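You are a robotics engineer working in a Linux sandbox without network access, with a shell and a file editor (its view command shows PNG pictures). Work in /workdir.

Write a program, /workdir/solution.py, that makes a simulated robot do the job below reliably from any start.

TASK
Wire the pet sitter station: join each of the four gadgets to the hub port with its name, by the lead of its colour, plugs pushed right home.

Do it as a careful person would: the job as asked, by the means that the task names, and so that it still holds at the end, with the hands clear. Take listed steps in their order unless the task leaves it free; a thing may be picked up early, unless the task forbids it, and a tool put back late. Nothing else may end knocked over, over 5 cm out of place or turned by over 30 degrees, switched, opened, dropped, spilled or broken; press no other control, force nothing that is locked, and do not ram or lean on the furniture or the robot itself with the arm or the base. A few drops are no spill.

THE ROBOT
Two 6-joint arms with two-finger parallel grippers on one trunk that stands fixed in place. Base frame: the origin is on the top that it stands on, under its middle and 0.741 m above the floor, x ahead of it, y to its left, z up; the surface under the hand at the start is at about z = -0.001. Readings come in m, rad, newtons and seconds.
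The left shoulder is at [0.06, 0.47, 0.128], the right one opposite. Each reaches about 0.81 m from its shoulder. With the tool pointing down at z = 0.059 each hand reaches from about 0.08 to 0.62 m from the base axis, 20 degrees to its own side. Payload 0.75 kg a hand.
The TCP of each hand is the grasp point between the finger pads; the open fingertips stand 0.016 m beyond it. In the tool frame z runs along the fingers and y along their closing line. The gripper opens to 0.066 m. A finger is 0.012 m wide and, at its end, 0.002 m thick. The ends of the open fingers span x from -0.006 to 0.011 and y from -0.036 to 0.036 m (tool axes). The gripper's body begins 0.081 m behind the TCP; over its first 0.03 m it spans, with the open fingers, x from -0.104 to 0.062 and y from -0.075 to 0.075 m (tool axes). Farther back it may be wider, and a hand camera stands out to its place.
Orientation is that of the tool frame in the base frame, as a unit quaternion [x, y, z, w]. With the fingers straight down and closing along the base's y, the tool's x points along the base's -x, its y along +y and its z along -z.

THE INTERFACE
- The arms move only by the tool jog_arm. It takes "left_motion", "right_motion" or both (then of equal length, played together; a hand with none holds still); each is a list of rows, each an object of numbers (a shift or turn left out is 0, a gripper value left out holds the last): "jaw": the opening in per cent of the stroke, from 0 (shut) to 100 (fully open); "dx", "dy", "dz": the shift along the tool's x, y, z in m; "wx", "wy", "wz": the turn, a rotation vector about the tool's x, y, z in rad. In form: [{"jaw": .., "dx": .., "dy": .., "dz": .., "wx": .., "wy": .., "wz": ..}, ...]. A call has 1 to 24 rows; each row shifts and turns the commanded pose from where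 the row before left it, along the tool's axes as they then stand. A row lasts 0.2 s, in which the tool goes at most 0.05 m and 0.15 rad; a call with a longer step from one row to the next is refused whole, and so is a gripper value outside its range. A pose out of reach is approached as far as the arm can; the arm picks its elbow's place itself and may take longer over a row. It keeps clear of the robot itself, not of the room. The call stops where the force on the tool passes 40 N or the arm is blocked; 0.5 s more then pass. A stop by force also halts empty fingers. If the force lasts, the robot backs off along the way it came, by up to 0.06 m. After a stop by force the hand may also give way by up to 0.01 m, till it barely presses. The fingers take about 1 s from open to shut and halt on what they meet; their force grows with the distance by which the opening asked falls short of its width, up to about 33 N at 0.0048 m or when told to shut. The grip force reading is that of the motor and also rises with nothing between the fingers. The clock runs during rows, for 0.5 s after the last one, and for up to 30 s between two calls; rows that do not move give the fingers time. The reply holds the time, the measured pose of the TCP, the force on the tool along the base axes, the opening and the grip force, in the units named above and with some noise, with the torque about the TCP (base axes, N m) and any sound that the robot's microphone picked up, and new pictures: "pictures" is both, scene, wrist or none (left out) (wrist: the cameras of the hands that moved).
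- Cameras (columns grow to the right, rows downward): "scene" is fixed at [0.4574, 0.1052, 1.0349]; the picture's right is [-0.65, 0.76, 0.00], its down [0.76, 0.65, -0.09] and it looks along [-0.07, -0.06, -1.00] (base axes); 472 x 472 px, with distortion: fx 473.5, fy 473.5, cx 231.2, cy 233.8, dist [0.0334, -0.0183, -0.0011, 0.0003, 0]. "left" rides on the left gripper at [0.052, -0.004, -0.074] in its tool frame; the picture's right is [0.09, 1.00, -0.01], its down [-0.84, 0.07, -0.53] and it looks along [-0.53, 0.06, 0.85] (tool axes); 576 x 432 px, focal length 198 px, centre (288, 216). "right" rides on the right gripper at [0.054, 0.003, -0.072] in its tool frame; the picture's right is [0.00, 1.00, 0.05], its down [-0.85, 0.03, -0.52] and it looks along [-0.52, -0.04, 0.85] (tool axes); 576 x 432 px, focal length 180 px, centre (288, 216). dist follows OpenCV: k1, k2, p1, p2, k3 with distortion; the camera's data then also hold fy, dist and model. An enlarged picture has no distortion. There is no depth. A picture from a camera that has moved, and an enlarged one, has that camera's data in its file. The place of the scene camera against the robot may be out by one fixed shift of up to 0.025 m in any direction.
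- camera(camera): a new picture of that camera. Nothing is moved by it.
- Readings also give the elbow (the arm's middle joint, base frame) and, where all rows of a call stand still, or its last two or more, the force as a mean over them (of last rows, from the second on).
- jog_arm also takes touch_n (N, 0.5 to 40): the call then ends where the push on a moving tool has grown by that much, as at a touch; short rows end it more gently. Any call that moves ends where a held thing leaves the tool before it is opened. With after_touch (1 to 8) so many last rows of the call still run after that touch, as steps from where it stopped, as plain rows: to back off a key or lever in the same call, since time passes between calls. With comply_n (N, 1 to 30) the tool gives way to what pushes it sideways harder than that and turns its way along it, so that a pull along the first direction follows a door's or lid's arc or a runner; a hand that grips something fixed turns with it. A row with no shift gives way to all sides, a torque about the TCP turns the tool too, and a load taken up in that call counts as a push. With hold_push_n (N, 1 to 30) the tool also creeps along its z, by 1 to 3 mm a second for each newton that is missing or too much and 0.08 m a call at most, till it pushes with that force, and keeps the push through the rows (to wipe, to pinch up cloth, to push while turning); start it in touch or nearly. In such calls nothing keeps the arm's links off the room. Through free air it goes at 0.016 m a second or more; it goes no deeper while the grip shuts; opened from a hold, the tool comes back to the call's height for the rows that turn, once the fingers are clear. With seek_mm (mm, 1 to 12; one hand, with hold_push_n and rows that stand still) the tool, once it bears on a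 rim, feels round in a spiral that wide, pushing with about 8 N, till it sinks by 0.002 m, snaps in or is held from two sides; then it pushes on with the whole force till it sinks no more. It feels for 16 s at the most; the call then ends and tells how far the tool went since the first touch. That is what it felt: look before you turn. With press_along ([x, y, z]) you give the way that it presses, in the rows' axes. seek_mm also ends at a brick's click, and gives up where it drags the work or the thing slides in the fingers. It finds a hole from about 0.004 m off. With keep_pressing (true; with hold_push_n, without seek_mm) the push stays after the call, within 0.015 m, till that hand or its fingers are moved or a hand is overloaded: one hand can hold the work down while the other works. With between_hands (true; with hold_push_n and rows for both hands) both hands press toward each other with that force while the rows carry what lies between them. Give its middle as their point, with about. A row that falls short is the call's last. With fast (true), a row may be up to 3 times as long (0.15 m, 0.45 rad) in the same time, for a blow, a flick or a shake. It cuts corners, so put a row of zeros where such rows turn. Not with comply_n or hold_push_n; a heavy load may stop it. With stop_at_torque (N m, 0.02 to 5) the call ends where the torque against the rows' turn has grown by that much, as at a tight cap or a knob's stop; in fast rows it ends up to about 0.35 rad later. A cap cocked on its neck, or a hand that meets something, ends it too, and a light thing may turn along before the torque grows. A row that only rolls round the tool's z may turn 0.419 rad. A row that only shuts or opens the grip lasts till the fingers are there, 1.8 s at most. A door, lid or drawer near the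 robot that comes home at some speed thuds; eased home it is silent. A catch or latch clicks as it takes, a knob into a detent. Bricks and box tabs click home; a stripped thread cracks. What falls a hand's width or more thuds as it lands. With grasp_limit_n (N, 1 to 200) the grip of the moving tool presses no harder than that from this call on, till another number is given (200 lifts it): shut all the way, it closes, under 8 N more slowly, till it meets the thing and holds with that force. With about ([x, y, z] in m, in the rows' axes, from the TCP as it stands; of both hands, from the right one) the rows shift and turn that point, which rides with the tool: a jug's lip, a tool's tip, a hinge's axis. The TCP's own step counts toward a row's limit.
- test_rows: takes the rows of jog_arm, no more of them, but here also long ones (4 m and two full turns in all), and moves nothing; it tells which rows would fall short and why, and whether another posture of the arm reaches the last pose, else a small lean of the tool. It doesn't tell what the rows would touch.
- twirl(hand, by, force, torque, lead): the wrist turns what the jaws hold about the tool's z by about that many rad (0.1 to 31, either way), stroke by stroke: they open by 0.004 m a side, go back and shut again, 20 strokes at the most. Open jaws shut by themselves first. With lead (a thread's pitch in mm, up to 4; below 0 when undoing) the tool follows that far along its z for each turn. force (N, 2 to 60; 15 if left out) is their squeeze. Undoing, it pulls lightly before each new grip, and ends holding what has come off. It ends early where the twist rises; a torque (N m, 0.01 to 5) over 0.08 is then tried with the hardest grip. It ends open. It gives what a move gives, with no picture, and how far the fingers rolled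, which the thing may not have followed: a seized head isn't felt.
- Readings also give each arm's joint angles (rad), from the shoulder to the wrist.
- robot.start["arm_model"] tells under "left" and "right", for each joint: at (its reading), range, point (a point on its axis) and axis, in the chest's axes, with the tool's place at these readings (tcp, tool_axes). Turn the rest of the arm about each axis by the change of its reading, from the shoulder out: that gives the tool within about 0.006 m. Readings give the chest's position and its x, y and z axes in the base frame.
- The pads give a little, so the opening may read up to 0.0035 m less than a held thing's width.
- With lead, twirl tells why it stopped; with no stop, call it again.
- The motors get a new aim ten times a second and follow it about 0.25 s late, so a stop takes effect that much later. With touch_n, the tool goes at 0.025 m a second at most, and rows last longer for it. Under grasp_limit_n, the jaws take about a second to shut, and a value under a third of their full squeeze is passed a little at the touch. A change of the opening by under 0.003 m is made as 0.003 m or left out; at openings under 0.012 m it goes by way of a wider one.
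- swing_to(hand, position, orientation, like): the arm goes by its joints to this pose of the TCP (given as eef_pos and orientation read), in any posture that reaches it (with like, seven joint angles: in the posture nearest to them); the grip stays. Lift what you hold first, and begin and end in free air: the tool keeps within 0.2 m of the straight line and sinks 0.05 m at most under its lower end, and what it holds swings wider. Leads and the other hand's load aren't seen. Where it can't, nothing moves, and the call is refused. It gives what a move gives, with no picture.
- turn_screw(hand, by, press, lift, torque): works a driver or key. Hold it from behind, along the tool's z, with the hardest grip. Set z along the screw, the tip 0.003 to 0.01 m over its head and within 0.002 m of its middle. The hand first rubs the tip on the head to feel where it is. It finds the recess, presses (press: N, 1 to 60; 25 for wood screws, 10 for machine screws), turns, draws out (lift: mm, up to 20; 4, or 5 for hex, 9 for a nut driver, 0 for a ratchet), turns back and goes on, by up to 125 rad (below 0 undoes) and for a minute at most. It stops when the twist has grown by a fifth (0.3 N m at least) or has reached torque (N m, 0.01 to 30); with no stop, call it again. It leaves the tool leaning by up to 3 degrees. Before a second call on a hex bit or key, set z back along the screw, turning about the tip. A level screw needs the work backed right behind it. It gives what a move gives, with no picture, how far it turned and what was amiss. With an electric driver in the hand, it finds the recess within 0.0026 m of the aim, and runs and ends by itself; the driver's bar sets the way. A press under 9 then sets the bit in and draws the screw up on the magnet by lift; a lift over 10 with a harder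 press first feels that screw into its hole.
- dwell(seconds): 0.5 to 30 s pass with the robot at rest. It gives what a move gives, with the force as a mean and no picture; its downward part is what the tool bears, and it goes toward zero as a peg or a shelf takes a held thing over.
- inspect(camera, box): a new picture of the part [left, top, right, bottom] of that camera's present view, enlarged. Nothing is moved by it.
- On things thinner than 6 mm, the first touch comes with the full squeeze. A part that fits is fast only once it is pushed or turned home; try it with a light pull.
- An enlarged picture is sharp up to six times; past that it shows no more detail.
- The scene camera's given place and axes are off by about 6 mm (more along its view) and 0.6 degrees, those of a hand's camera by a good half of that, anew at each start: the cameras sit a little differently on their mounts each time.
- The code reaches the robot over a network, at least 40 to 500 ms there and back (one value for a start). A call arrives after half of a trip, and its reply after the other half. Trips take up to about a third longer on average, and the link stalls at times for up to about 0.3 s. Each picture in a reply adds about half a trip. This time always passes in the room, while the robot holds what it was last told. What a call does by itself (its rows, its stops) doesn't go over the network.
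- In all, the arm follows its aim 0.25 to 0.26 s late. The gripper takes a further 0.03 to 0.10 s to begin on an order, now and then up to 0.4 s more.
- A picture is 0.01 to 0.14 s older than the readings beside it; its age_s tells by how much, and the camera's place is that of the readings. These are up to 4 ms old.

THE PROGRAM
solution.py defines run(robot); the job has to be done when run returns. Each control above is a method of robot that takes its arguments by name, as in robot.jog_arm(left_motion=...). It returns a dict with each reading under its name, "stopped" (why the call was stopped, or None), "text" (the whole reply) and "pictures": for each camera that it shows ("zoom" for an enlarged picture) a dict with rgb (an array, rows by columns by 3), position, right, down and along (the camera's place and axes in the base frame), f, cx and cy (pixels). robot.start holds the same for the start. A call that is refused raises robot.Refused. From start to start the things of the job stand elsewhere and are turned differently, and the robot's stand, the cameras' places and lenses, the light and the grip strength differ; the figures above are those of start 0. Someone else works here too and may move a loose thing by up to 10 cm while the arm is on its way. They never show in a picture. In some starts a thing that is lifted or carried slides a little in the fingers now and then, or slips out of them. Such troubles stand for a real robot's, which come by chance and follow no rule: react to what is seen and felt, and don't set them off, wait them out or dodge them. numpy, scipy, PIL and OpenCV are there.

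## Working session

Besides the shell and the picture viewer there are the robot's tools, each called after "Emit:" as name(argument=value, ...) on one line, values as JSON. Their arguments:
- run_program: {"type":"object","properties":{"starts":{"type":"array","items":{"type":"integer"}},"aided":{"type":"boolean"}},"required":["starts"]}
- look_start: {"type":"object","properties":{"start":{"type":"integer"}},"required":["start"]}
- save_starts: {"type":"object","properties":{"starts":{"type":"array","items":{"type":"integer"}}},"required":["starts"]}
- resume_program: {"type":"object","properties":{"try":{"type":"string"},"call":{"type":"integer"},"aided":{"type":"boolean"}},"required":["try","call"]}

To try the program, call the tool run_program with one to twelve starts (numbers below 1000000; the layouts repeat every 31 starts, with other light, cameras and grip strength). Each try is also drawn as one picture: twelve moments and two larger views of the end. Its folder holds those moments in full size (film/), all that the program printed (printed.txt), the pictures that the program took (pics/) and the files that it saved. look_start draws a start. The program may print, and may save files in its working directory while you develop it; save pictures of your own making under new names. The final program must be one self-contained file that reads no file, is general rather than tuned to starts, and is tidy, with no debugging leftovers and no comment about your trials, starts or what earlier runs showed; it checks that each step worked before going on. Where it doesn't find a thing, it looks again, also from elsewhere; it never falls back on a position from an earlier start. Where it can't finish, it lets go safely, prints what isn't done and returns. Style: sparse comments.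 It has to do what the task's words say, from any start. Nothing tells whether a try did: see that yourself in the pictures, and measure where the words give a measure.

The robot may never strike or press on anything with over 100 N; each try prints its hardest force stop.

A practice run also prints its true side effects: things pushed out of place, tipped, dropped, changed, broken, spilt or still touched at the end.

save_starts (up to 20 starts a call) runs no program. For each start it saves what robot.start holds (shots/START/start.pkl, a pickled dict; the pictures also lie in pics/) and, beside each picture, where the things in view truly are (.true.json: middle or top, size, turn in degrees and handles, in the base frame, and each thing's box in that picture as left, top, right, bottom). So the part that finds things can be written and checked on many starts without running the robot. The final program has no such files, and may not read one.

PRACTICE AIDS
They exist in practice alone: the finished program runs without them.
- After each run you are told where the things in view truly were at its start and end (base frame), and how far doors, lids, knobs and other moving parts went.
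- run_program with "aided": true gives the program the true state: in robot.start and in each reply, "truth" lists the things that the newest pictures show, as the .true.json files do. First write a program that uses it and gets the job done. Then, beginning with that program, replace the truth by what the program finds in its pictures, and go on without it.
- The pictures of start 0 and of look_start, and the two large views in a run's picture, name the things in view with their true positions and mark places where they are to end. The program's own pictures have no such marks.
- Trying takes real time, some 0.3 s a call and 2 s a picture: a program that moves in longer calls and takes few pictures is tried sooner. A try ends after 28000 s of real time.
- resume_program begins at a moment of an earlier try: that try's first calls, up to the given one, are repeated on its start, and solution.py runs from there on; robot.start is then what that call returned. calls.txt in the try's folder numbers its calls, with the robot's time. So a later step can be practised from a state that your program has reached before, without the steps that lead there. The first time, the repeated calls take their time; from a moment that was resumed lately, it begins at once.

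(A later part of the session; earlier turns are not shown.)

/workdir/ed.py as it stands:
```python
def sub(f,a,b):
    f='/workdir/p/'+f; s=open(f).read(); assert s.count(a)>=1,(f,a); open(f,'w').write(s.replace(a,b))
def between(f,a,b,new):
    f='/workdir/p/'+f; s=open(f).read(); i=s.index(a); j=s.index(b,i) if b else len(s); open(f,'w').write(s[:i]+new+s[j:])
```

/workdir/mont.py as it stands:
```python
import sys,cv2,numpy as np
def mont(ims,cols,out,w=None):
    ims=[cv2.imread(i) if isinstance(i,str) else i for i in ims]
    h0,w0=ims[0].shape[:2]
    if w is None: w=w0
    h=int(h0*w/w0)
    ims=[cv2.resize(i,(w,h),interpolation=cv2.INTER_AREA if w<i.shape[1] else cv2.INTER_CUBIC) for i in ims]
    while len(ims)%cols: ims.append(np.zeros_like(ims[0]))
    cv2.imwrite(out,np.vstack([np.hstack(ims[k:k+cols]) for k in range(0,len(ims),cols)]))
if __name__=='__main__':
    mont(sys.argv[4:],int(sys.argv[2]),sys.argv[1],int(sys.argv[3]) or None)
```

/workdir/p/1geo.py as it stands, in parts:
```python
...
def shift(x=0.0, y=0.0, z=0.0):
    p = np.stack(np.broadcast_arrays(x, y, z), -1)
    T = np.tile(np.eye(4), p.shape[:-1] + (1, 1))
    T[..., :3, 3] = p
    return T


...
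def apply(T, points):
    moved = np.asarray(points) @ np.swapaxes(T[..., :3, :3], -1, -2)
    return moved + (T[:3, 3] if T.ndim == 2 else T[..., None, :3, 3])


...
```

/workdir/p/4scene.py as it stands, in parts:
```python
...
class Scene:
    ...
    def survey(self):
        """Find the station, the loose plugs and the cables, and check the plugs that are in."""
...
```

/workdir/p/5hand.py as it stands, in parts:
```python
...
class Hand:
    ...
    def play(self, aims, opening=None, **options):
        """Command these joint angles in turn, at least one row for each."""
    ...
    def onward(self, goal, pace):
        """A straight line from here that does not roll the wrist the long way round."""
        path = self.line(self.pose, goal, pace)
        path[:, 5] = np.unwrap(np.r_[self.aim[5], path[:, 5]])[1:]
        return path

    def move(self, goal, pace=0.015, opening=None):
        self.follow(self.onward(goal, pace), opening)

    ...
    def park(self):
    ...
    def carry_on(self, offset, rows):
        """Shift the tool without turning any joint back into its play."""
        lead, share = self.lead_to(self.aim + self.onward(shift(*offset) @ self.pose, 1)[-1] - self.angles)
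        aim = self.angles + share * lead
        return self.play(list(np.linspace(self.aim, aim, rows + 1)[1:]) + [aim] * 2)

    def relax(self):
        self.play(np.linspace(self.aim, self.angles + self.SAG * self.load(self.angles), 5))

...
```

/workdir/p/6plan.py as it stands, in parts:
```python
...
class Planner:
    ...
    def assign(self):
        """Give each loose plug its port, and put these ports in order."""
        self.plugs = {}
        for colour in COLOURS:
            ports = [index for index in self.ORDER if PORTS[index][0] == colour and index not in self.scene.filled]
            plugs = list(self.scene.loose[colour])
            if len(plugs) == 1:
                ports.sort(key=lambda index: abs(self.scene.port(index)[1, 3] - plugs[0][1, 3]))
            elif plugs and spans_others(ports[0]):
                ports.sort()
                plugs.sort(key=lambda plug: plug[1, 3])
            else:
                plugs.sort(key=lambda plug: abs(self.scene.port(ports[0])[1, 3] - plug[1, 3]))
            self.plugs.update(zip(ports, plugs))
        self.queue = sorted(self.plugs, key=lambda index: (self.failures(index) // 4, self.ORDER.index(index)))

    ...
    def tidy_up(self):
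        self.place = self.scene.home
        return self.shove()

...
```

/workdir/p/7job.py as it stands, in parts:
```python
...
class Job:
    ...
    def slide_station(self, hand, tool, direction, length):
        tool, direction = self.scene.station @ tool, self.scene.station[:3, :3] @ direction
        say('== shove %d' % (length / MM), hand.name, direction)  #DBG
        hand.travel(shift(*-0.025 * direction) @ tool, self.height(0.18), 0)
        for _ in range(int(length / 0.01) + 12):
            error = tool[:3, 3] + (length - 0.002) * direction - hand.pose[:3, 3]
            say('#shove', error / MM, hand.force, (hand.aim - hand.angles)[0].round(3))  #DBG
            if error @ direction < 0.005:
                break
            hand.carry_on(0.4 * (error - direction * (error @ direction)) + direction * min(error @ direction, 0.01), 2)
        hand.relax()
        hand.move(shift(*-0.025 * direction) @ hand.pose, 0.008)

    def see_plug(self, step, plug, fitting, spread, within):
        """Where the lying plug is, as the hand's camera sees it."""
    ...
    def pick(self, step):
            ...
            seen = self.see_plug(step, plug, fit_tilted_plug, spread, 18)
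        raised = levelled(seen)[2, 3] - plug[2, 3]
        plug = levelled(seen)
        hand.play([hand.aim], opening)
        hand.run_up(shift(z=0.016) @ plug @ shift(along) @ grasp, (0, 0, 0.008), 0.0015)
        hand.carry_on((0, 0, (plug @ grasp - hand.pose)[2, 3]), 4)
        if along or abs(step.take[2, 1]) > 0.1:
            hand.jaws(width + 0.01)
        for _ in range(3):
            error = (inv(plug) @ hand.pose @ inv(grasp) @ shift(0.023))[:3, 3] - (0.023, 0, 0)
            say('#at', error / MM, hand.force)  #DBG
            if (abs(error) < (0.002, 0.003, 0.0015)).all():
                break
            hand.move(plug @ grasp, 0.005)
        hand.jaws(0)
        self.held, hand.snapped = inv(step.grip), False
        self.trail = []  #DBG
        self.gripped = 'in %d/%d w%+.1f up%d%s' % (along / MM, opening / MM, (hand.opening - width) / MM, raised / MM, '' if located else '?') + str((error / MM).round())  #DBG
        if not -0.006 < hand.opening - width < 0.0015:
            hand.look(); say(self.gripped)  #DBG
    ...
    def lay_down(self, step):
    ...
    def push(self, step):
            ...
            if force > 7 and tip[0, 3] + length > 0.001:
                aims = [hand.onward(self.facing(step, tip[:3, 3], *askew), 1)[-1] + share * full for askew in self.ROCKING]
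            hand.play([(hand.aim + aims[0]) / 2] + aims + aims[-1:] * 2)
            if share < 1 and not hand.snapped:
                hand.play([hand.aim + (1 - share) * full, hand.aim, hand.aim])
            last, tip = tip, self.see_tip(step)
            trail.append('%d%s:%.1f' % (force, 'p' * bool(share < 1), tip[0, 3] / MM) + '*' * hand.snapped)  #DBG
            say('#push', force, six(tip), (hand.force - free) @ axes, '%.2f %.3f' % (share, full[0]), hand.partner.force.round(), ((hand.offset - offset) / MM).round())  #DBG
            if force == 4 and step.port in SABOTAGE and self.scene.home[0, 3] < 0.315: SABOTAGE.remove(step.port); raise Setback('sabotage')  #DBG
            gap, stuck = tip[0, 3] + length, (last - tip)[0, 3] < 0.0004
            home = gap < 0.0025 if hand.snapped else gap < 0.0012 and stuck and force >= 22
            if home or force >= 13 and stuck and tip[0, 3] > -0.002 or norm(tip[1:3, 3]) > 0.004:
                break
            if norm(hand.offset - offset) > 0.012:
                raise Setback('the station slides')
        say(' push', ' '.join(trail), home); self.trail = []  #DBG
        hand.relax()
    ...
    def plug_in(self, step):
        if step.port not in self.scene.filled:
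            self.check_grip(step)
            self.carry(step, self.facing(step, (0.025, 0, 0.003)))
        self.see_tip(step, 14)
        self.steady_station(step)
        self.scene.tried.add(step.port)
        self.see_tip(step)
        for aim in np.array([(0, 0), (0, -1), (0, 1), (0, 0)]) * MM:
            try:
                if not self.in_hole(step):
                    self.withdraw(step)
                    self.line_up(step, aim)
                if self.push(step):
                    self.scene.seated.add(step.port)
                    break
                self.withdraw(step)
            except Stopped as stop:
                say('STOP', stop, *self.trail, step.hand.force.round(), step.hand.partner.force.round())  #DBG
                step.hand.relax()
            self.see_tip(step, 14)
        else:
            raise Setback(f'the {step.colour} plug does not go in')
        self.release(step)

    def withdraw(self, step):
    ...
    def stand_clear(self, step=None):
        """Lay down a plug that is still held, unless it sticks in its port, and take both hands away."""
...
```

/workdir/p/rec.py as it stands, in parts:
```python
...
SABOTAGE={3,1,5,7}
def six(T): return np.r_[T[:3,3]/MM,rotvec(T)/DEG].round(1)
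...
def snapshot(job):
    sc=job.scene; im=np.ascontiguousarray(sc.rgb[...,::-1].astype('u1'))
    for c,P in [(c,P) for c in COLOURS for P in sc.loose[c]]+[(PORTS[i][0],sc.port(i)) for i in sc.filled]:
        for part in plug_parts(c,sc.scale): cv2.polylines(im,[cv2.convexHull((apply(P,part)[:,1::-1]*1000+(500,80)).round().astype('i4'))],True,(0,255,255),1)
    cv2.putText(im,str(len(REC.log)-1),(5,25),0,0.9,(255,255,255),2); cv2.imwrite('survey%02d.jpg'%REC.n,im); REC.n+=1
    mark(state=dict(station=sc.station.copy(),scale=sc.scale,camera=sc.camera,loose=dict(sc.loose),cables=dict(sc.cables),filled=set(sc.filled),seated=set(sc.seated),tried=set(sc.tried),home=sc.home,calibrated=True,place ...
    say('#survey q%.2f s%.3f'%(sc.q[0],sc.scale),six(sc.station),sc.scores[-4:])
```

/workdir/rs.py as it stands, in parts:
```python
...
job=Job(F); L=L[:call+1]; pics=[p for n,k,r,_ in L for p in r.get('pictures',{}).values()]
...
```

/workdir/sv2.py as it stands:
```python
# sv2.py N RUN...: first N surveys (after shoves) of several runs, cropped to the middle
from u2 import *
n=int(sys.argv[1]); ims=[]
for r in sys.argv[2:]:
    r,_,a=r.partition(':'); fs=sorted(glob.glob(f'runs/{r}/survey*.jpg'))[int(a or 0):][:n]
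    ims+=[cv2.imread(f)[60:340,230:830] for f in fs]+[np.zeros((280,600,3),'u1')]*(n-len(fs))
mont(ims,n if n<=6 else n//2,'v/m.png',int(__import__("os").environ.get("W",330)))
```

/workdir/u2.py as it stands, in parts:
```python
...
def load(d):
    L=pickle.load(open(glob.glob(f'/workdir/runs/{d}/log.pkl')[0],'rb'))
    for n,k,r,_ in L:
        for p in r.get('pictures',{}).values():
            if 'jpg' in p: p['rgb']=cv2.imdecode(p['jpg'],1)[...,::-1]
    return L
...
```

```bash
cd /workdir && ./lg 022_start14 | cut -c1-170 | grep -E 'push|STOP|!!|PORTS|==|SOUND' | tr '\n' ';'; ls runs/022_start19
```

```text
18 == blue3 (117,174,-3) L-4/>(70,72,40);44 == red5 (51,209,41) L-16/>(55,168,20);69 == black7 (111,-57,23) L-8x-10/;107 !! sabotage;130 == black7 (41,105,25) L-16/;176 push -0.7,0.7,0.5 4:-0.9 7:-1.6 10:-3.4 13:-4.0 16:-8.3* True;188 == black4 (83,-71,60) L-8/>(110,144,40);216 == blue0 (110,49,-22) L-12/>(30,-83,40);244 == blue3 (69,73,40) L-4/;287 !! sabotage;306 == blue3 (42,-16,24) L-12/;354 push -2.0,0.3,0.2 4:-3.2 7:-6.0 10:-9.3 13:-12.4* True;366 == black4 (107,146,28) L-4/;418 push -0.6,1.0,-0.3 4:-0.9 7:-1.7 10:-4.0 13:-4.5 16:-6.7 19:-8.8* True;429 == red5 (55,166,26) L-4/;469 !! sabotage;488 == red5 (40,107,-15) L-12/;543 push -1.1,0.5,0.7 4:-2.0 7:-2.6 10:-3.6 13:-3.7 16:-3.9 19:-4.1 22:-6.8 25:-9.2* True;555 == green1 (71,-284,-5) R-12/;593 !! sabotage;612 == green1 (41,-155,0) R-20/;660 push -1.7,-0.2,0.1 4:-3.4 7:-6.4 10:-8.9 13:-12.5* True;672 == blue0 (31,-73,-6) R-12/;728 push -2.3,-0.6,-0.5 4:-3.5 7:-4.3 10:-8.3 13:-12.5* True;740 == green2 (88,-348,30) R0z-20/;789 push -0.3,-0.1,0.6 4:-0.4 7:-0.3 10:-4.5 13:-4.9 16:-9.2 19p:-13.2* True;802 == red6 (34,374,-54) Lr-4/>(55,155,-20);830 == red6 (35,132,32) L-8/;884 push -1.3,0.3,0.6 4:-1.7 7:-2.8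 10:-5.1 13:-9.2* True;calls.txt
film
film.png
log.pkl
log.txt
pics
printed.txt
solution.py
survey00.jpg
survey01.jpg
survey02.jpg
survey03.jpg
survey04.jpg
survey05.jpg
survey06.jpg
survey07.jpg
survey08.jpg
survey09.jpg
survey10.jpg
survey11.jpg
survey12.jpg
survey13.jpg
survey14.jpg
survey15.jpg
survey16.jpg
survey17.jpg
survey18.jpg
survey19.jpg
survey20.jpg
survey21.jpg
survey22.jpg
survey23.jpg
survey24.jpg
survey25.jpg
survey26.jpg
survey27.jpg
survey28.jpg
survey29.jpg
survey30.jpg
survey31.jpg
survey32.jpg
```

```bash
cd /workdir && ./lb 022_start19 | cut -c1-200; python3 - <<'E'
from u2 import *
L=pickle.load(open('runs/022_start14/log.pkl','rb'))
for i,(n,k,r,h) in enumerate(L):
    if r.get('stopped'): print(i,n,[x for x in k],r['stopped'],r['left_wrist_force'],r['right_wrist_force'],np.array(r['left_eef_pos']),np.array(r['right_eef_pos']))
E
./lg -a 022_start14 | awk '$1>=104 && $1<=130' | cut -c1-120; python3 sv.py 022_start19 2>&1 | tail -1; cat sv.py
```

```text
## 022_start19;18 places p0 p105 p105 p105 p-60 p-60 p-60 p0 22
18 shove 29 right [-1 -0.1 0]
34 shove 31 left [-1 0 0]
53 blue3 (133,185,-6) L4/>(55,83,40);held 0.91 [0 0 0 0 -1 0] in 0/34 w-1.2 up6[-1 0 0]
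81 red5 (64,235,9) L-12/>(55,179,20);held 0.89 [-1 0 0 0 0 -0] in 0/35 w-1.2 up1[0 0 -0]
106 black7 (55,-62,30) Rr20z20/>(55,-72,80);held 0.89 [-5 1 1 2 -3 -1] in 0/36 w-1.3 up-1?[0 0 1]
132 black7 (50,-77,71) L-32z20/x5;plug 0.60 [-5 0 -1 -5 1 -0];plug 0.66 [0 1 1 -1 0 0];in 0/36 w-13.6 up-1?[1 0 8];148 !! no clean grip on the black plug
154 black7 (50,-77,71) L-32z20/x5;plug 0.60 [-2 -1 0 -2 1 -1];plug 0.69 [0 1 1 0 -1 -0];held 0.61 [1 0 -1 0 -1 1] in 0/36 w-1.3 up0[-1 -2 1];line1 0.91 [2.1 -0.2 -0.2 5.2 0.2 -0] 555;push 13:-9.4* Tru
213 black4 (64,-90,65) Rr24z10/>(55,-48,80);held 0.87 [1 0 0 0 0 0] in 0/33 w-1.3 up0[-1 0 -0]
240 black4 (50,-48,68) L-32z10/>(90,143,60);held 0.92 [-2 0 0 0 -1 0] in 0/33 w-1.3 up1[0 0 1]
268 blue0 (55,83,37) L12/x-10>(30,-36,0);held 0.97 [1 0 0 1 -6 0] in 16/26 w-1.4 up1[-2 -2 1]
300 blue0 (33,-41,26) Rr12x10/>(70,-180,0);held 0.76 [-1 0 0 -2 1 -1] in 26/26 w-1.2 up0?[3 0 1]
332 shove 104 right [-0.1 1 0]
362 shove 15 left [-1 0 0]
376 blue3 (129,-48,-33) Lr20/>(90,-12,0);held 0.73 [2 0 0 0 -4 -0] in 0/34 w-1.4 up1?[-2 1 1]
403 blue3 (88,-5,-15) L0/;held 0.91 [0 0 0 1 -1 0] in 0/34 w-1.2 up4[0 0 -1];line0 0.93 [1.3 -0.3 -0.3 0 1.4 -0.1] 564;push 13:-10.9* True
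452 black4 (91,38,31) L-4/;held 0.85 [-1 0 0 0 -2 -0] in 0/31 w-1.3 up3[1 0 1];line0 0.79 [2.7 -0.4 -0.2 0 0.4 -0] 542;push 13:-9.5* True
507 red5 (65,71,22) L-4/;held 0.89 [0 0 0 0 1 0] in 0/35 w-1.2 up1[0 0 1];line0 0.84 [1.5 -0.2 0.1 -0.2 0.2 0] 506;push 16:-8.7* True
562 blue0 (91,-308,63) Rr4/>(55,-252,0);held 0.79 [0 0 -2 0 -1 -0] in -32/34 w-1.2 up1[0 1 0]
591 shove 110 left [0.1 -1 0]
619 shove 13 right [-1 -0.1 0]
632 shove 55 left [0.1 -1 0]
655 shove 12 right [-1 -0.1 0]
668 shove 27 left [1 0.1 0]
688 green1 (57,-207,27) R-12z-20/x5;held 0.88 [-2 0 0 0 1 -0] in 0/36 w-1.3 up1[1 -1 1];line2 0.85 [3 -0.3 0 5.1 0.4 -0.2] 565;push 16:-14.5* True
751 blue0 (41,-87,22) R-4z-10/x0;held 0.91 [0 0 0 0 2 -0] in 26/27 w-1.2 up2[0 -1 -2];line1 0.87 [3.4 0 -0.1 -0.8 -0.1 -0.2] 497;push 10:-12.9* True
810 green2 (111,-303,41) Rr0/>(70,-200,-20);held 0.93 [0 0 1 0 -3 -0] in 0/31 w-1.3 up0?[1 -2 0]
836 green2 (70,-198,-23) R-8/x10;held 0.88 [-1 0 -1 0 -2 0] in 0/31 w-1.3 up8[1 -1 3];line0 0.86 [1.9 0.4 0 10.5 0.5 -0.2] 591;push 13:-12.5* True
896 shove 63 right [-0.1 1 0]
922 red6 (27,352,-72) Lr20z-10/>(90,153,0);held 0.73 [-1 0 0 0 -1 -0] in 0/37 w-1.2 up0?[0 0 1]
949 red6 (77,135,36) L-8/;plug 0.88 [2 -2 -1 -1 -35 -1];held 0.95 [-2 0 1 0 -15 -0] in 0/35 w-1.2 up12[-1 0 -1];line0 0.83 [2.2 -0.5 0.4 0.1 1.8 0.2] 582;push 10:-9.6* True
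1001 shove 39 right [1 0 0]
1022 shove 15 left [1 0.1 0];
121 jog_arm ['left_motion'] stopped in row 5 (left hand): the force on the tool passed its limit at 43 N (the readings are from after the stop) (hand on the other arm); the commanded pose is now the measured one [2.0, -1.9, 1.0] [0.2, -0.5, 0.2] [0.359 0.176 0.045] [0.273 0.11  0.093]
122 jog_arm ['left_motion'] stopped in row 8 (left hand): the force on the tool passed its limit at 40 N (the readings are from after the stop) (hand on the other arm); the commanded pose is now the measured one [2.4, -1.8, 0.6] [0.5, 0.1, 1.2] [0.363 0.186 0.122] [0.289 0.119 0.165]
105 #face 1.00 [-0.1 -0.3 0.4 0 -0.1 -0]
107 #face 1.00 [0.1 0 -0.2 0 -0.1 -0.1]
107 #push 4 [-0.3 0.5 0 -0.8 -0.5 1] [2.9 0.9 -0.5] 1.00 0.017 [-1 -2 30] [0 0 -0]
107 !! sabotage
114 #carry 55 1/0 1/2 1/3 10/17 11/17
115 #face 0.91 [0.1 -0.7 -1.6 -0.8 0.6 -0.7]
117 laid [0 2 -2 0 0 -2] [-1 6 17]
130 #survey q0.91 s0.939 [311 55.5 4 0 0 2.2] [[1.79, 1.73, 1.52, 1.03], [1.77, 1.75, 1.18, 0.99], [1.8, 1.75, 1.43, 0.8
130 #route 7 [0.1, inf]
130 == black7 (41,105,25) L-16/
33
# sv.py RUN [first last step]: montage of survey pictures
from u2 import *
fs=sorted(glob.glob(f'runs/{sys.argv[1]}/survey*.jpg'))
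a=[int(x) for x in sys.argv[2:]]
if a: fs=fs[slice(*a)]
mont([cv2.imread(f)[:330,:] for f in fs],4,"v/m.png"+'',int(__import__("os").environ.get("W",480))); print(len(fs))
```

```bash
cd /workdir && W=330 python3 sv2.py 10 022_start19:4 022_start8:4 022_start40:4
```

```text
(no output)
```

View /workdir/v/m.png

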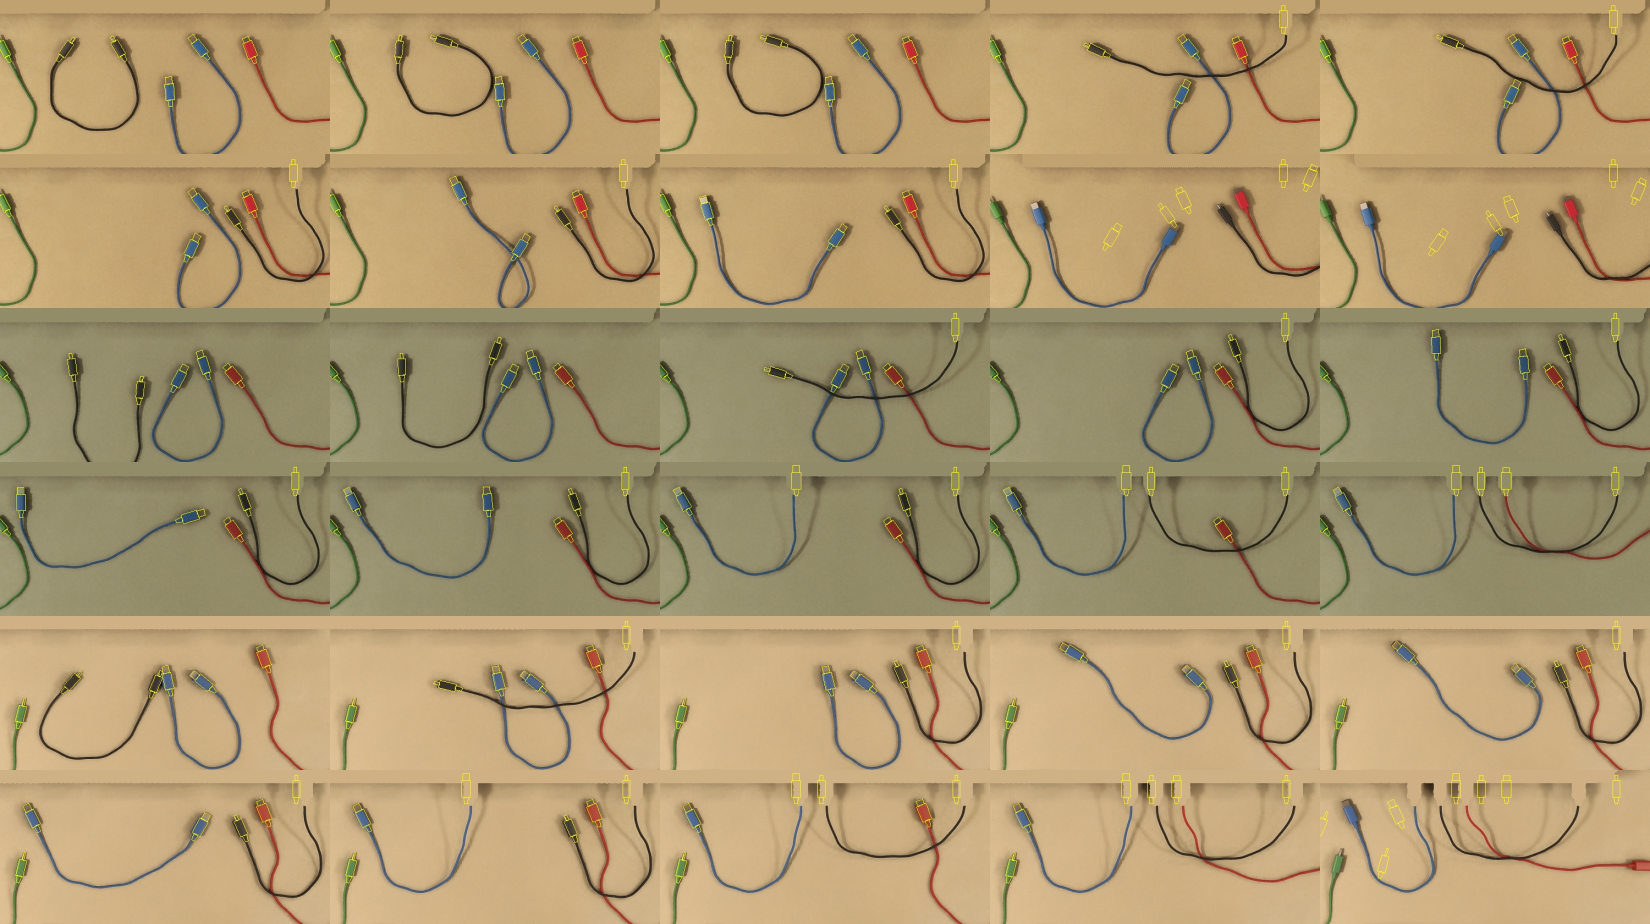

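```bash
cd /workdir && ./lg -a 022_start19 | awk '$1>=132 && $1<=172' | grep -v -E 'survey|route' | cut -c1-110; ./lg -a 022_start40 | awk '$1>=228 && $1<=272' | grep -v -E 'survey|route'| cut -c1-110; cat show.py | head -20; W=330 python3 show.py 022_start19 135 136 138 148; cp v/m.png v/a.png; W=330 python3 show.py 022_start40 231 232 234 247; python3 -c "
import cv2,numpy as np
a,b=cv2.imread('v/a.png'),cv2.imread('v/m.png'); w=min(a.shape[1],b.shape[1]); cv2.imwrite('v/m.png',np.vstack([a[:,:w],b[:,:w]]))"
```

```text
132 == black7 (50,-77,71) L-32z20/x5
135 face 0.59 [0 0 0 0 0 -0]
136 plug 0.60 [-5 0 -1 -5 1 -0]
138 plug 0.66 [0 1 1 -1 0 0]
140 #runup [0.6 0.7 -9.6] [5 -37 17 12 -12 -14] [1 1 1 1 0 0]
141 #at [0.8 -0.3 2.8] [4.2 -2.4 2.9]
142 #at [0.8 0.1 2.6] [6.4 -3.4 3]
143 #at [1.3 -0.3 8.3] [-2.3 2.4 -0.7]
146 in 0/36 w-13.6 up-1?[1 0 8]
148 !! no clean grip on the black plug
154 == black7 (50,-77,71) L-32z20/x5
157 #face 0.81 [0.5 4.8 -1.9 3.2 1.5 -0.4]
158 plug 0.60 [-2 -1 0 -2 1 -1]
160 plug 0.69 [0 1 1 0 -1 -0]
162 #runup [1.1 -0.3 1.6] [5 -14 3 10 -6 -13] [1 1 1 1 0 0]
163 #at [-0.4 -2 1.9] [0.5 0 2.4]
164 #at [-1.2 -1.5 1.5] [6.4 -5.2 1.2]
167 #wide 0.61 0.64
167 held 0.61 [1 0 -1 0 -1 1] in 0/36 w-1.3 up0[-1 -2 1]
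228 == blue0 (39,-129,58) Rr8z20/>(55,-214,20)
231 face 0.00 [0 0 0 0 0 0]
232 #plug 0.82 [0 0 5 1 -1 -0]
234 #plug 0.84 [0 0 0 -1 -1 -1]
236 #runup [2.4 -1.4 2.5] [0 -27 -27 3 15 -1] [0 0 1 1 0 0]
237 #runup [2.3 -1.8 3.4] [4 -22 -26 4 12 -1] [0 0 1 1 0 0]
238 #runup [1.9 -0.2 1.9] [6 -28 -9 6 5 -3] [0 0 1 1 0 0]
239 #runup [1.2 -0.4 2.5] [8 -25 -6 6 3 -2] [0 0 1 1 0 0]
240 #at [3.4 -1.2 11.7] [7.4 5.7 8.8]
241 #at [1.3 -2 10.6] [1.7 0.6 8.8]
242 #at [2.4 -1 10.8] [6.4 4.6 14.8]
245 in 0/40 w-16.9 up5?[2 -1 11]
247 !! no clean grip on the blue plug
253 == blue0 (38,-125,48) Rr8z20/>(55,-214,20)
256 face 0.00 [0 0 0 0 0 -0]
257 #plug 0.84 [-1 1 4 1 -2 -0]
259 #plug 0.82 [0 0 0 -2 -1 -0]
261 #runup [-1.7 -1.4 -2.8] [-6 -35 -16 6 2 -5] [0 0 1 1 0 0]
262 #runup [-0.6 -1.1 2.7] [-5 -19 -38 5 9 -4] [0 0 1 1 0 0]
263 #at [4.4 -2 11.5] [1.9 1.8 0.7]
264 #at [-0.3 -0.5 -1.6] [-5 -5 -0.1]
265 #at [1 -0.6 -2] [3 2.9 -0.7]
269 #wide 0.69 0.77
269 held 0.77 [-3 0 2 2 -1 -2] in 0/40 w-1.3 up4?[1 -1 -2]
from u2 import *
ims=[]
for a in sys.argv[1:]:
    if 'start' in a: L=load(a); s=truth(int(a.split('start')[1])%31)[1]; continue
    i=int(a)
    while not L[i][2].get('pictures'): i+=1
    for name,c in L[i][2]['pictures'].items():
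        v=View(c); im=bgr(v); s=c.get('s',s)
        if 'TS' in c: poly(im,v,c['TS'],sum([port_marks(a,b,s) for a,b in PORTS],[]))
        if 'TP' in c: poly(im,v,c['TP'],plug_parts(c['col'],s),(255,255,0),hull=True)
        cv2.putText(im,str(i),(5,25),0,0.9,(255,255,255),2); ims.append(cv2.copyMakeBorder(im,0,max(0,im.shape[1]*3//4-im.shape[0]),0,max(0,im.shape[0]*4//3-im.shape[1]),0))
mont(ims,min(4,len(ims)),'v/m.png',int(__import__("os").environ.get("W",440)))
```

```bash
cd /workdir && cat > e.py <<'E'
from ed import *
f='7job.py'
sub(f,'''            hand.carry_on(0.4 * (error - direction * (error @ direction)) + direction * min(error @ direction, 0.01), 2)
''','''            hand.carry_on(0.4 * (error - direction * (error @ direction)) + direction * min(error @ direction, 0.01), 2)
            # Where the arm is too weak for a straight push, swaying the station's end walks it along.
            if abs(hand.aim - hand.angles)[0] > 0.9 * hand.OVERTURN:
                hand.sway(0.016 * np.cross((0, 0, 1), direction))
''')
sub(f,'''                        self.withdraw(step)
                        self.lay_down(''','''                        self.withdraw(step)
                        step.hand.partner.park()
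                        self.lay_down(''')
sub(f,'''        for _ in range(3):
            error = (inv(plug)''','''        for slack in (1, 1, 1.5, 2, 2):
            error = (inv(plug)''')
sub(f,"if (abs(error) < (0.002, 0.003, 0.0015)).all():","if (abs(error) / slack < (0.002, 0.003, 0.0015)).all():")
sub(f,"if force == 4 and step.port in SABOTAGE","if tip[0, 3] < -0.0042 and step.port in SABOTAGE")
sub('5hand.py',"    def relax(self):",'''    def sway(self, offset):
        swing = self.onward(shift(*offset) @ self.pose, 1)[-1] - self.angles
        self.play([self.aim + t * swing for t in (0.5, 1, 1, 0.5, 0, -0.5, -1, -1, -0.5, 0, 0)])

    def relax(self):''')
sub('6plan.py',"plugs.sort(key=lambda plug: plug[1, 3])","plugs.sort(key=lambda plug: apply(plug, (0.06, 0, 0))[1])")
sub('rec.py',"+(500,80))","+(500-sc.middle*1000,80))")
E
python3 e.py; cat > x.py <<'E'
def experiment(robot,job,step):
    for i in range(3):
        job.scene.survey(); snapshot(job)
        t=job.planner.tidy_up()
        print(six(inv(job.scene.home)@job.scene.station))
        if not t or abs(t.direction[1])<0.5: break
        job.slide_station(*t); job.stand_clear()
E
python3 rs.py 022_start40 769 x.py
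```

```text
(no output)
```

Emit:
resume_program(try="022_start40", call=769)

```text
start 40: the program crashed; ended at 1385 s after 13 calls; force stops 1, the hardest at 42 N; side effects: sitter station is still touched; picture: runs/023_start40/film.png
truly, at the start (base frame, m): green lead middle [0.676, -0.176, 0.004]; green plug middle [0.551, -0.227, 0.008], turned 75.0 degrees; green plug middle [0.592, -0.103, 0.008], turned 86.0 degrees; black lead middle [0.607, 0.026, 0.004]; black plug middle [0.522, -0.023, 0.008], turned 56.0 degrees; black plug middle [0.499, 0.128, 0.008], turned 80.0 degrees; blue lead middle [0.549, 0.259, 0.004]; blue plug middle [0.488, 0.148, 0.008], turned 104.0 degrees; blue plug middle [0.444, 0.269, 0.008], turned 163.0 degrees; red lead middle [0.567, 0.463, 0.003]; red plug middle [0.475, 0.364, 0.008], turned 161.0 degrees; red plug middle [0.488, 0.503, 0.008], turned 109.0 degrees; pet sitter station middle [0.384, 0.096, 0.06], turned 100.0 degrees; wiring board middle [0.502, 0.118, -0.004], turned 100.0 degrees
truly, at the end (base frame, m): green lead middle [0.538, -0.089, 0.024]; green plug middle [0.439, -0.035, 0.04], turned 101.0 degrees; green plug middle [0.459, -0.131, 0.04], turned 102.0 degrees; black lead middle [0.487, 0.193, 0.021]; black plug middle [0.423, 0.056, 0.04], turned 103.0 degrees; black plug middle [0.374, 0.295, 0.04], turned 100.0 degrees; blue lead middle [0.546, -0.096, 0.021]; blue plug middle [0.48, -0.23, 0.04], turned 103.0 degrees; blue plug middle [0.431, 0.009, 0.04], turned 100.0 degrees; red lead middle [0.502, 0.244, 0.01]; red plug middle [0.414, 0.101, 0.04], turned 105.0 degrees; red plug middle [0.48, 0.436, 0.008], turned 10.0 degrees; pet sitter station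 middle [0.368, 0.021, 0.06], turned 102.0 degrees; wiring board middle [0.501, 0.117, -0.004], turned 100.0 degrees
[-28.9 -85.1   0.    0.    0.    1.8]
Traceback (most recent call last):
  File "solution.py", line 1752, in run
    try: experiment(robot,job,step)
         ~~~~~~~~~~^^^^^^^^^^^^^^^^
  File "solution.py", line 1761, in experiment
    job.slide_station(*t); job.stand_clear()
    ~~~~~~~~~~~~~~~~~^^^^
  File "solution.py", line 1386, in slide_station
    hand.sway(0.016 * np.cross((0, 0, 1), direction))
    ~~~~~~~~~^^^^^^^^^^^^^^^^^^^^^^^^^^^^^^^^^^^^^^^^
  File "solution.py", line 902, in sway
    self.play([self.aim + t * swing for t in (0.5, 1, 1, 0.5, 0, -0.5, -1, -1, -0.5, 0, 0)])
    ~~~~~~~~~^^^^^^^^^^^^^^^^^^^^^^^^^^^^^^^^^^^^^^^^^^^^^^^^^^^^^^^^^^^^^^^^^^^^^^^^^^^^^^^
  File "solution.py", line 822, in play
    raise Stopped(f"{self.name} arm stopped: {reply['stopped'] or 'out of reach'}")
<run_path>.Stopped: right arm stopped: stopped in row 9 (right hand): the force on the tool passed its limit at 42 N (the readings are from after the stop); the commanded pose is now the measured one
```

```bash
cd /workdir && ./lg -a '023*' | cut -c1-70 | sed 's/#shove//' | tr '\n' ';'
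```

```text
## 023_start40;3 #survey q0.90 s0.994 [429.2 27.3 4 0 0 12.1] [[], [], [], [1.54, 0.9;3 == shove 86 right [-0.2 1 0];4  [-22.5 105.4 0.5] [0.5 0.7 1.5] 0.0;5  [-19.9 98.3 1.8] [1.6 -0.1 0.3] 0.008;6  [-20.2 93.4 2.3] [0.6 -3.1 0.3] 0.019;7  [-22.8 92.7 3.1] [2.2 -8 0.1] 0.042;8  [-21.4 92.7 5.5] [5.3 -11.3 -1] 0.065;9  [-21.7 92.4 5.3] [6.7 -16 -1.1] 0.086;11  [-14.4 86.1 3.7] [-2.5 -21.4 7.5] 0.088;
```

```bash
cd /workdir && cat > e.py <<'E'
from ed import *
f='7job.py'
between(f,"            hand.carry_on(0.4 * (error - direction","        hand.relax()\n        hand.move(shift(*-0.025",'''            # Near the end of its strength, the arm also lifts a little, which lets the station slide more easily.
            error[2] += 0.004 * (abs(hand.aim - hand.angles)[0] > 0.7 * hand.OVERTURN and hand.force[2] > -9)
            hand.carry_on(0.4 * (error - direction * (error @ direction)) + direction * min(error @ direction, 0.01), 2)
''')
sub(f,"int(length / 0.01) + 12","int(length / 0.01) + 16")
between('5hand.py',"    def sway","    def relax","")
E
python3 e.py; python3 rs.py 022_start40 769 x.py
```

```text
(no output)
```

Emit:
resume_program(try="022_start40", call=769)

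```text
start 40: the program ran to its end; ended at 1515 s after 95 calls; force stops 0; side effects: none; picture: runs/024_start40/film.png
truly, at the start (base frame, m): green lead middle [0.676, -0.176, 0.004]; green plug middle [0.551, -0.227, 0.008], turned 75.0 degrees; green plug middle [0.592, -0.103, 0.008], turned 86.0 degrees; black lead middle [0.607, 0.026, 0.004]; black plug middle [0.522, -0.023, 0.008], turned 56.0 degrees; black plug middle [0.499, 0.128, 0.008], turned 80.0 degrees; blue lead middle [0.549, 0.259, 0.004]; blue plug middle [0.488, 0.148, 0.008], turned 104.0 degrees; blue plug middle [0.444, 0.269, 0.008], turned 163.0 degrees; red lead middle [0.567, 0.463, 0.003]; red plug middle [0.475, 0.364, 0.008], turned 161.0 degrees; red plug middle [0.488, 0.503, 0.008], turned 109.0 degrees; pet sitter station middle [0.384, 0.096, 0.06], turned 100.0 degrees; wiring board middle [0.502, 0.118, -0.004], turned 100.0 degrees
truly, at the end (base frame, m): green lead middle [0.539, -0.091, 0.024]; green plug middle [0.44, -0.038, 0.04], turned 101.0 degrees; green plug middle [0.46, -0.134, 0.04], turned 102.0 degrees; black lead middle [0.487, 0.189, 0.021]; black plug middle [0.423, 0.052, 0.04], turned 103.0 degrees; black plug middle [0.374, 0.291, 0.04], turned 100.0 degrees; blue lead middle [0.547, -0.1, 0.021]; blue plug middle [0.481, -0.233, 0.04], turned 103.0 degrees; blue plug middle [0.431, 0.006, 0.04], turned 99.0 degrees; red lead middle [0.502, 0.244, 0.01]; red plug middle [0.415, 0.098, 0.04], turned 105.0 degrees; red plug middle [0.48, 0.437, 0.008], turned 11.0 degrees
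[-28.9 -85.1   0.    0.    0.    1.8]
[-29.1 -80.1   0.    0.    0.    1.6]
[-29.1 -77.2   0.    0.    0.    1.5]
```

```bash
cd /workdir && ./lg -a '024*' | cut -c1-70 | sed 's/#shove//' | tr '\n' ';'
```

```text
## 024_start40;3 #survey q0.90 s0.994 [429.2 27.3 4 0 0 12.1] [[], [], [], [1.54, 0.9;3 == shove 86 right [-0.2 1 0];4  [-22.6 105.7 0.1] [0.5 0.7 1.5] 0.001;5  [-19.6 97.7 2.2] [1.7 -0.1 0.1] 0.006;6  [-20 93.4 2.6] [0.8 -3.2 0.1] 0.019;7  [-22.2 92.9 3.5] [2.3 -7.9 -0.1] 0.042;8  [-21.6 92.7 5.2] [5.5 -11.3 -1.2] 0.065;9  [-22.1 92.3 4.7] [6.6 -15.9 -1.1] 0.086;10  [-23.2 91.8 2.2] [7.5 -20.6 -1.1] 0.109;11  [-23.2 91.7 0.5] [8 -21.9 -1.1] 0.118;12  [-24.2 91.6 -0.8] [7.8 -22.2 -1] 0.118;13  [-23.9 91.5 -1.9] [7.9 -22.3 -1] 0.118;14  [-23.9 91.7 -4.1] [8.2 -22.6 -0.7] 0.121;15  [-24 91.8 -3.6] [7.7 -22.5 -0.8] 0.119;16  [-25.2 91.2 -4] [8.2 -22.2 -0.6] 0.118;17  [-25 91.4 -4.3] [8 -22.1 -0.8] 0.12;18  [-24.6 91.7 -4.3] [8.2 -22.5 -0.6] 0.118;19  [-25.6 91.9 -4.6] [8.1 -23.1 -1] 0.121;20  [-25.9 92 -4.7] [8.1 -22 -0.6] 0.121;21  [-23.7 89.4 -4.4] [7.9 -20.8 -0.9] 0.111;22  [-24.6 89.1 -4.2] [6 -22.7 -0.7] 0.118;23  [-24.3 89.1 -4.1] [6.4 -22.6 -0.3] 0.116;24  [-23.8 89.1 -3.9] [4.4 -23.4 0.8] 0.118;25  [-23.4 89.3 -3.8] [4.4 -23.6 2.2] 0.116;26  [-23.2 89.3 -3.9] [5.1 -23.6 2.1] 0.117;27  [-23 89.3 -3.9] [2.3 -24.4 2.8] 0.118;35 #survey q0.91 s0.994 [428.2 32.1 4 0 0 11.9] [[], [], [], [1.54, 0.;35 == shove 81 right [-0.2 1 0];36  [-21.3 99.5 1.8] [0.7 0.2 1] -0.003;37  [-19.5 92.5 2.6] [1.1 -0.4 0.5] 0.005;38  [-19.6 88.4 2.9] [1.8 -2.9 0.2] 0.019;39  [-20.8 87.8 3.9] [3.4 -7.3 0.1] 0.042;40  [-21.4 87.5 4.6] [5.1 -10.8 -0.7] 0.065;41  [-20.8 87.3 3.5] [6.5 -15.3 -0.8] 0.087;42  [-21.3 86.8 0.7] [7.5 -19.7 -1.1] 0.109;43  [-22 86.8 -0.4] [7.5 -21.3 -1] 0.119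;44  [-22.1 86.8 -0.8] [7.4 -21.6 -0.9] 0.118;45  [-23.3 86.5 -2.3] [7.7 -22.3 -0.9] 0.117;46  [-22.8 86.7 -3.3] [8.3 -22 -0.6] 0.121;47  [-23.3 86.8 -2.3] [7.8 -21.7 -0.6] 0.119;48  [-23.7 86.7 -2.5] [7.8 -21.5 -0.5] 0.12;49  [-24.2 86.4 -4.8] [7.2 -21.8 -0.6] 0.119;50  [-25.4 86.6 -4.7] [7.3 -22.7 -0.7] 0.121;51  [-24.8 87 -3.4] [7.5 -23 -0.6] 0.118;52  [-24.9 87.1 -3.5] [7.7 -22.7 -0.2] 0.121;53  [-24.7 86.9 -4] [7.6 -21 -0.8] 0.115;54  [-24 87.2 -4.3] [7.4 -22.6 0.2] 0.12;55  [-23.6 87.4 -4.3] [9.7 -20.8 -2.8] 0.116;56  [-22.8 86.2 -4.8] [6.1 -22.4 0.3] 0.116;57  [-22.5 86.3 -4.7] [4.4 -23.6 2.3] 0.117;58  [-22.5 86.4 -4.3] [3.9 -23.6 2.6] 0.117;59  [-22.4 86.4 -3.9] [1 -24.9 4.7] 0.117;67 #survey q0.91 s0.994 [427.6 35 4 0 0 11.8] [[], [], [], [1.53, 0.94;67 == shove 78 right [-0.2 1 0];68  [-20.4 97.6 -1] [1 0.1 1] -0.0;69  [-19.5 89.8 0] [0.3 -0.2 0.8] 0.005;70  [-19.4 85.3 0.8] [1.4 -2.6 0.8] 0.019;71  [-19.5 85 3.2] [2.5 -7.2 0.5] 0.042;72  [-20.9 84.8 4.4] [3.8 -11.2 0.5] 0.064;73  [-20.9 84.3 6.2] [5.4 -15.9 -0] 0.086;74  [-20 84.1 4] [7.4 -20.2 -1.4] 0.108;75  [-21 83.5 2.4] [7.8 -22.6 -1] 0.117;76  [-22.1 83.4 -0.1] [8.2 -22.9 -0.9] 0.118;77  [-21.6 83.5 -1.5] [7.9 -22.5 -0.9] 0.12;78  [-22.1 83.5 -2.8] [8.1 -22.5 -0.7] 0.12;79  [-23.3 83.2 -3.2] [7.5 -22.6 -0.9] 0.118;80  [-24.1 83.3 -3.8] [7.7 -22.6 -0.6] 0.119;81  [-23.1 83.6 -3.2] [8.1 -22.2 -0.6] 0.119;82  [-23.6 83.7 -4.5] [8.1 -23.2 -0.7] 0.12;83  [-24.3 83.6 -3.3] [7.6 -22.6 -0.5] 0.119;84  [-23.7 83.7 -4] [8.1 -22.7 -0.7] 0.119;85  [-24.1 83.9 -4.1] [8 -22.9 -0.9] 0.121;86  [-24.7 83.9 -3.8] [7 -22.2 0.1] 0.116;87  [-23.4 83.1 -4.4] [8 -21 -1.1] 0.117;88  [-23.1 83.1 -4.3] [7.9 -21.3 -1.2] 0.117;89  [-22.9 83.2 -4.6] [6.7 -22.4 0.3] 0.116;90  [-22.7 83.2 -4.4] [4.2 -23.4 2.5] 0.118;
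```

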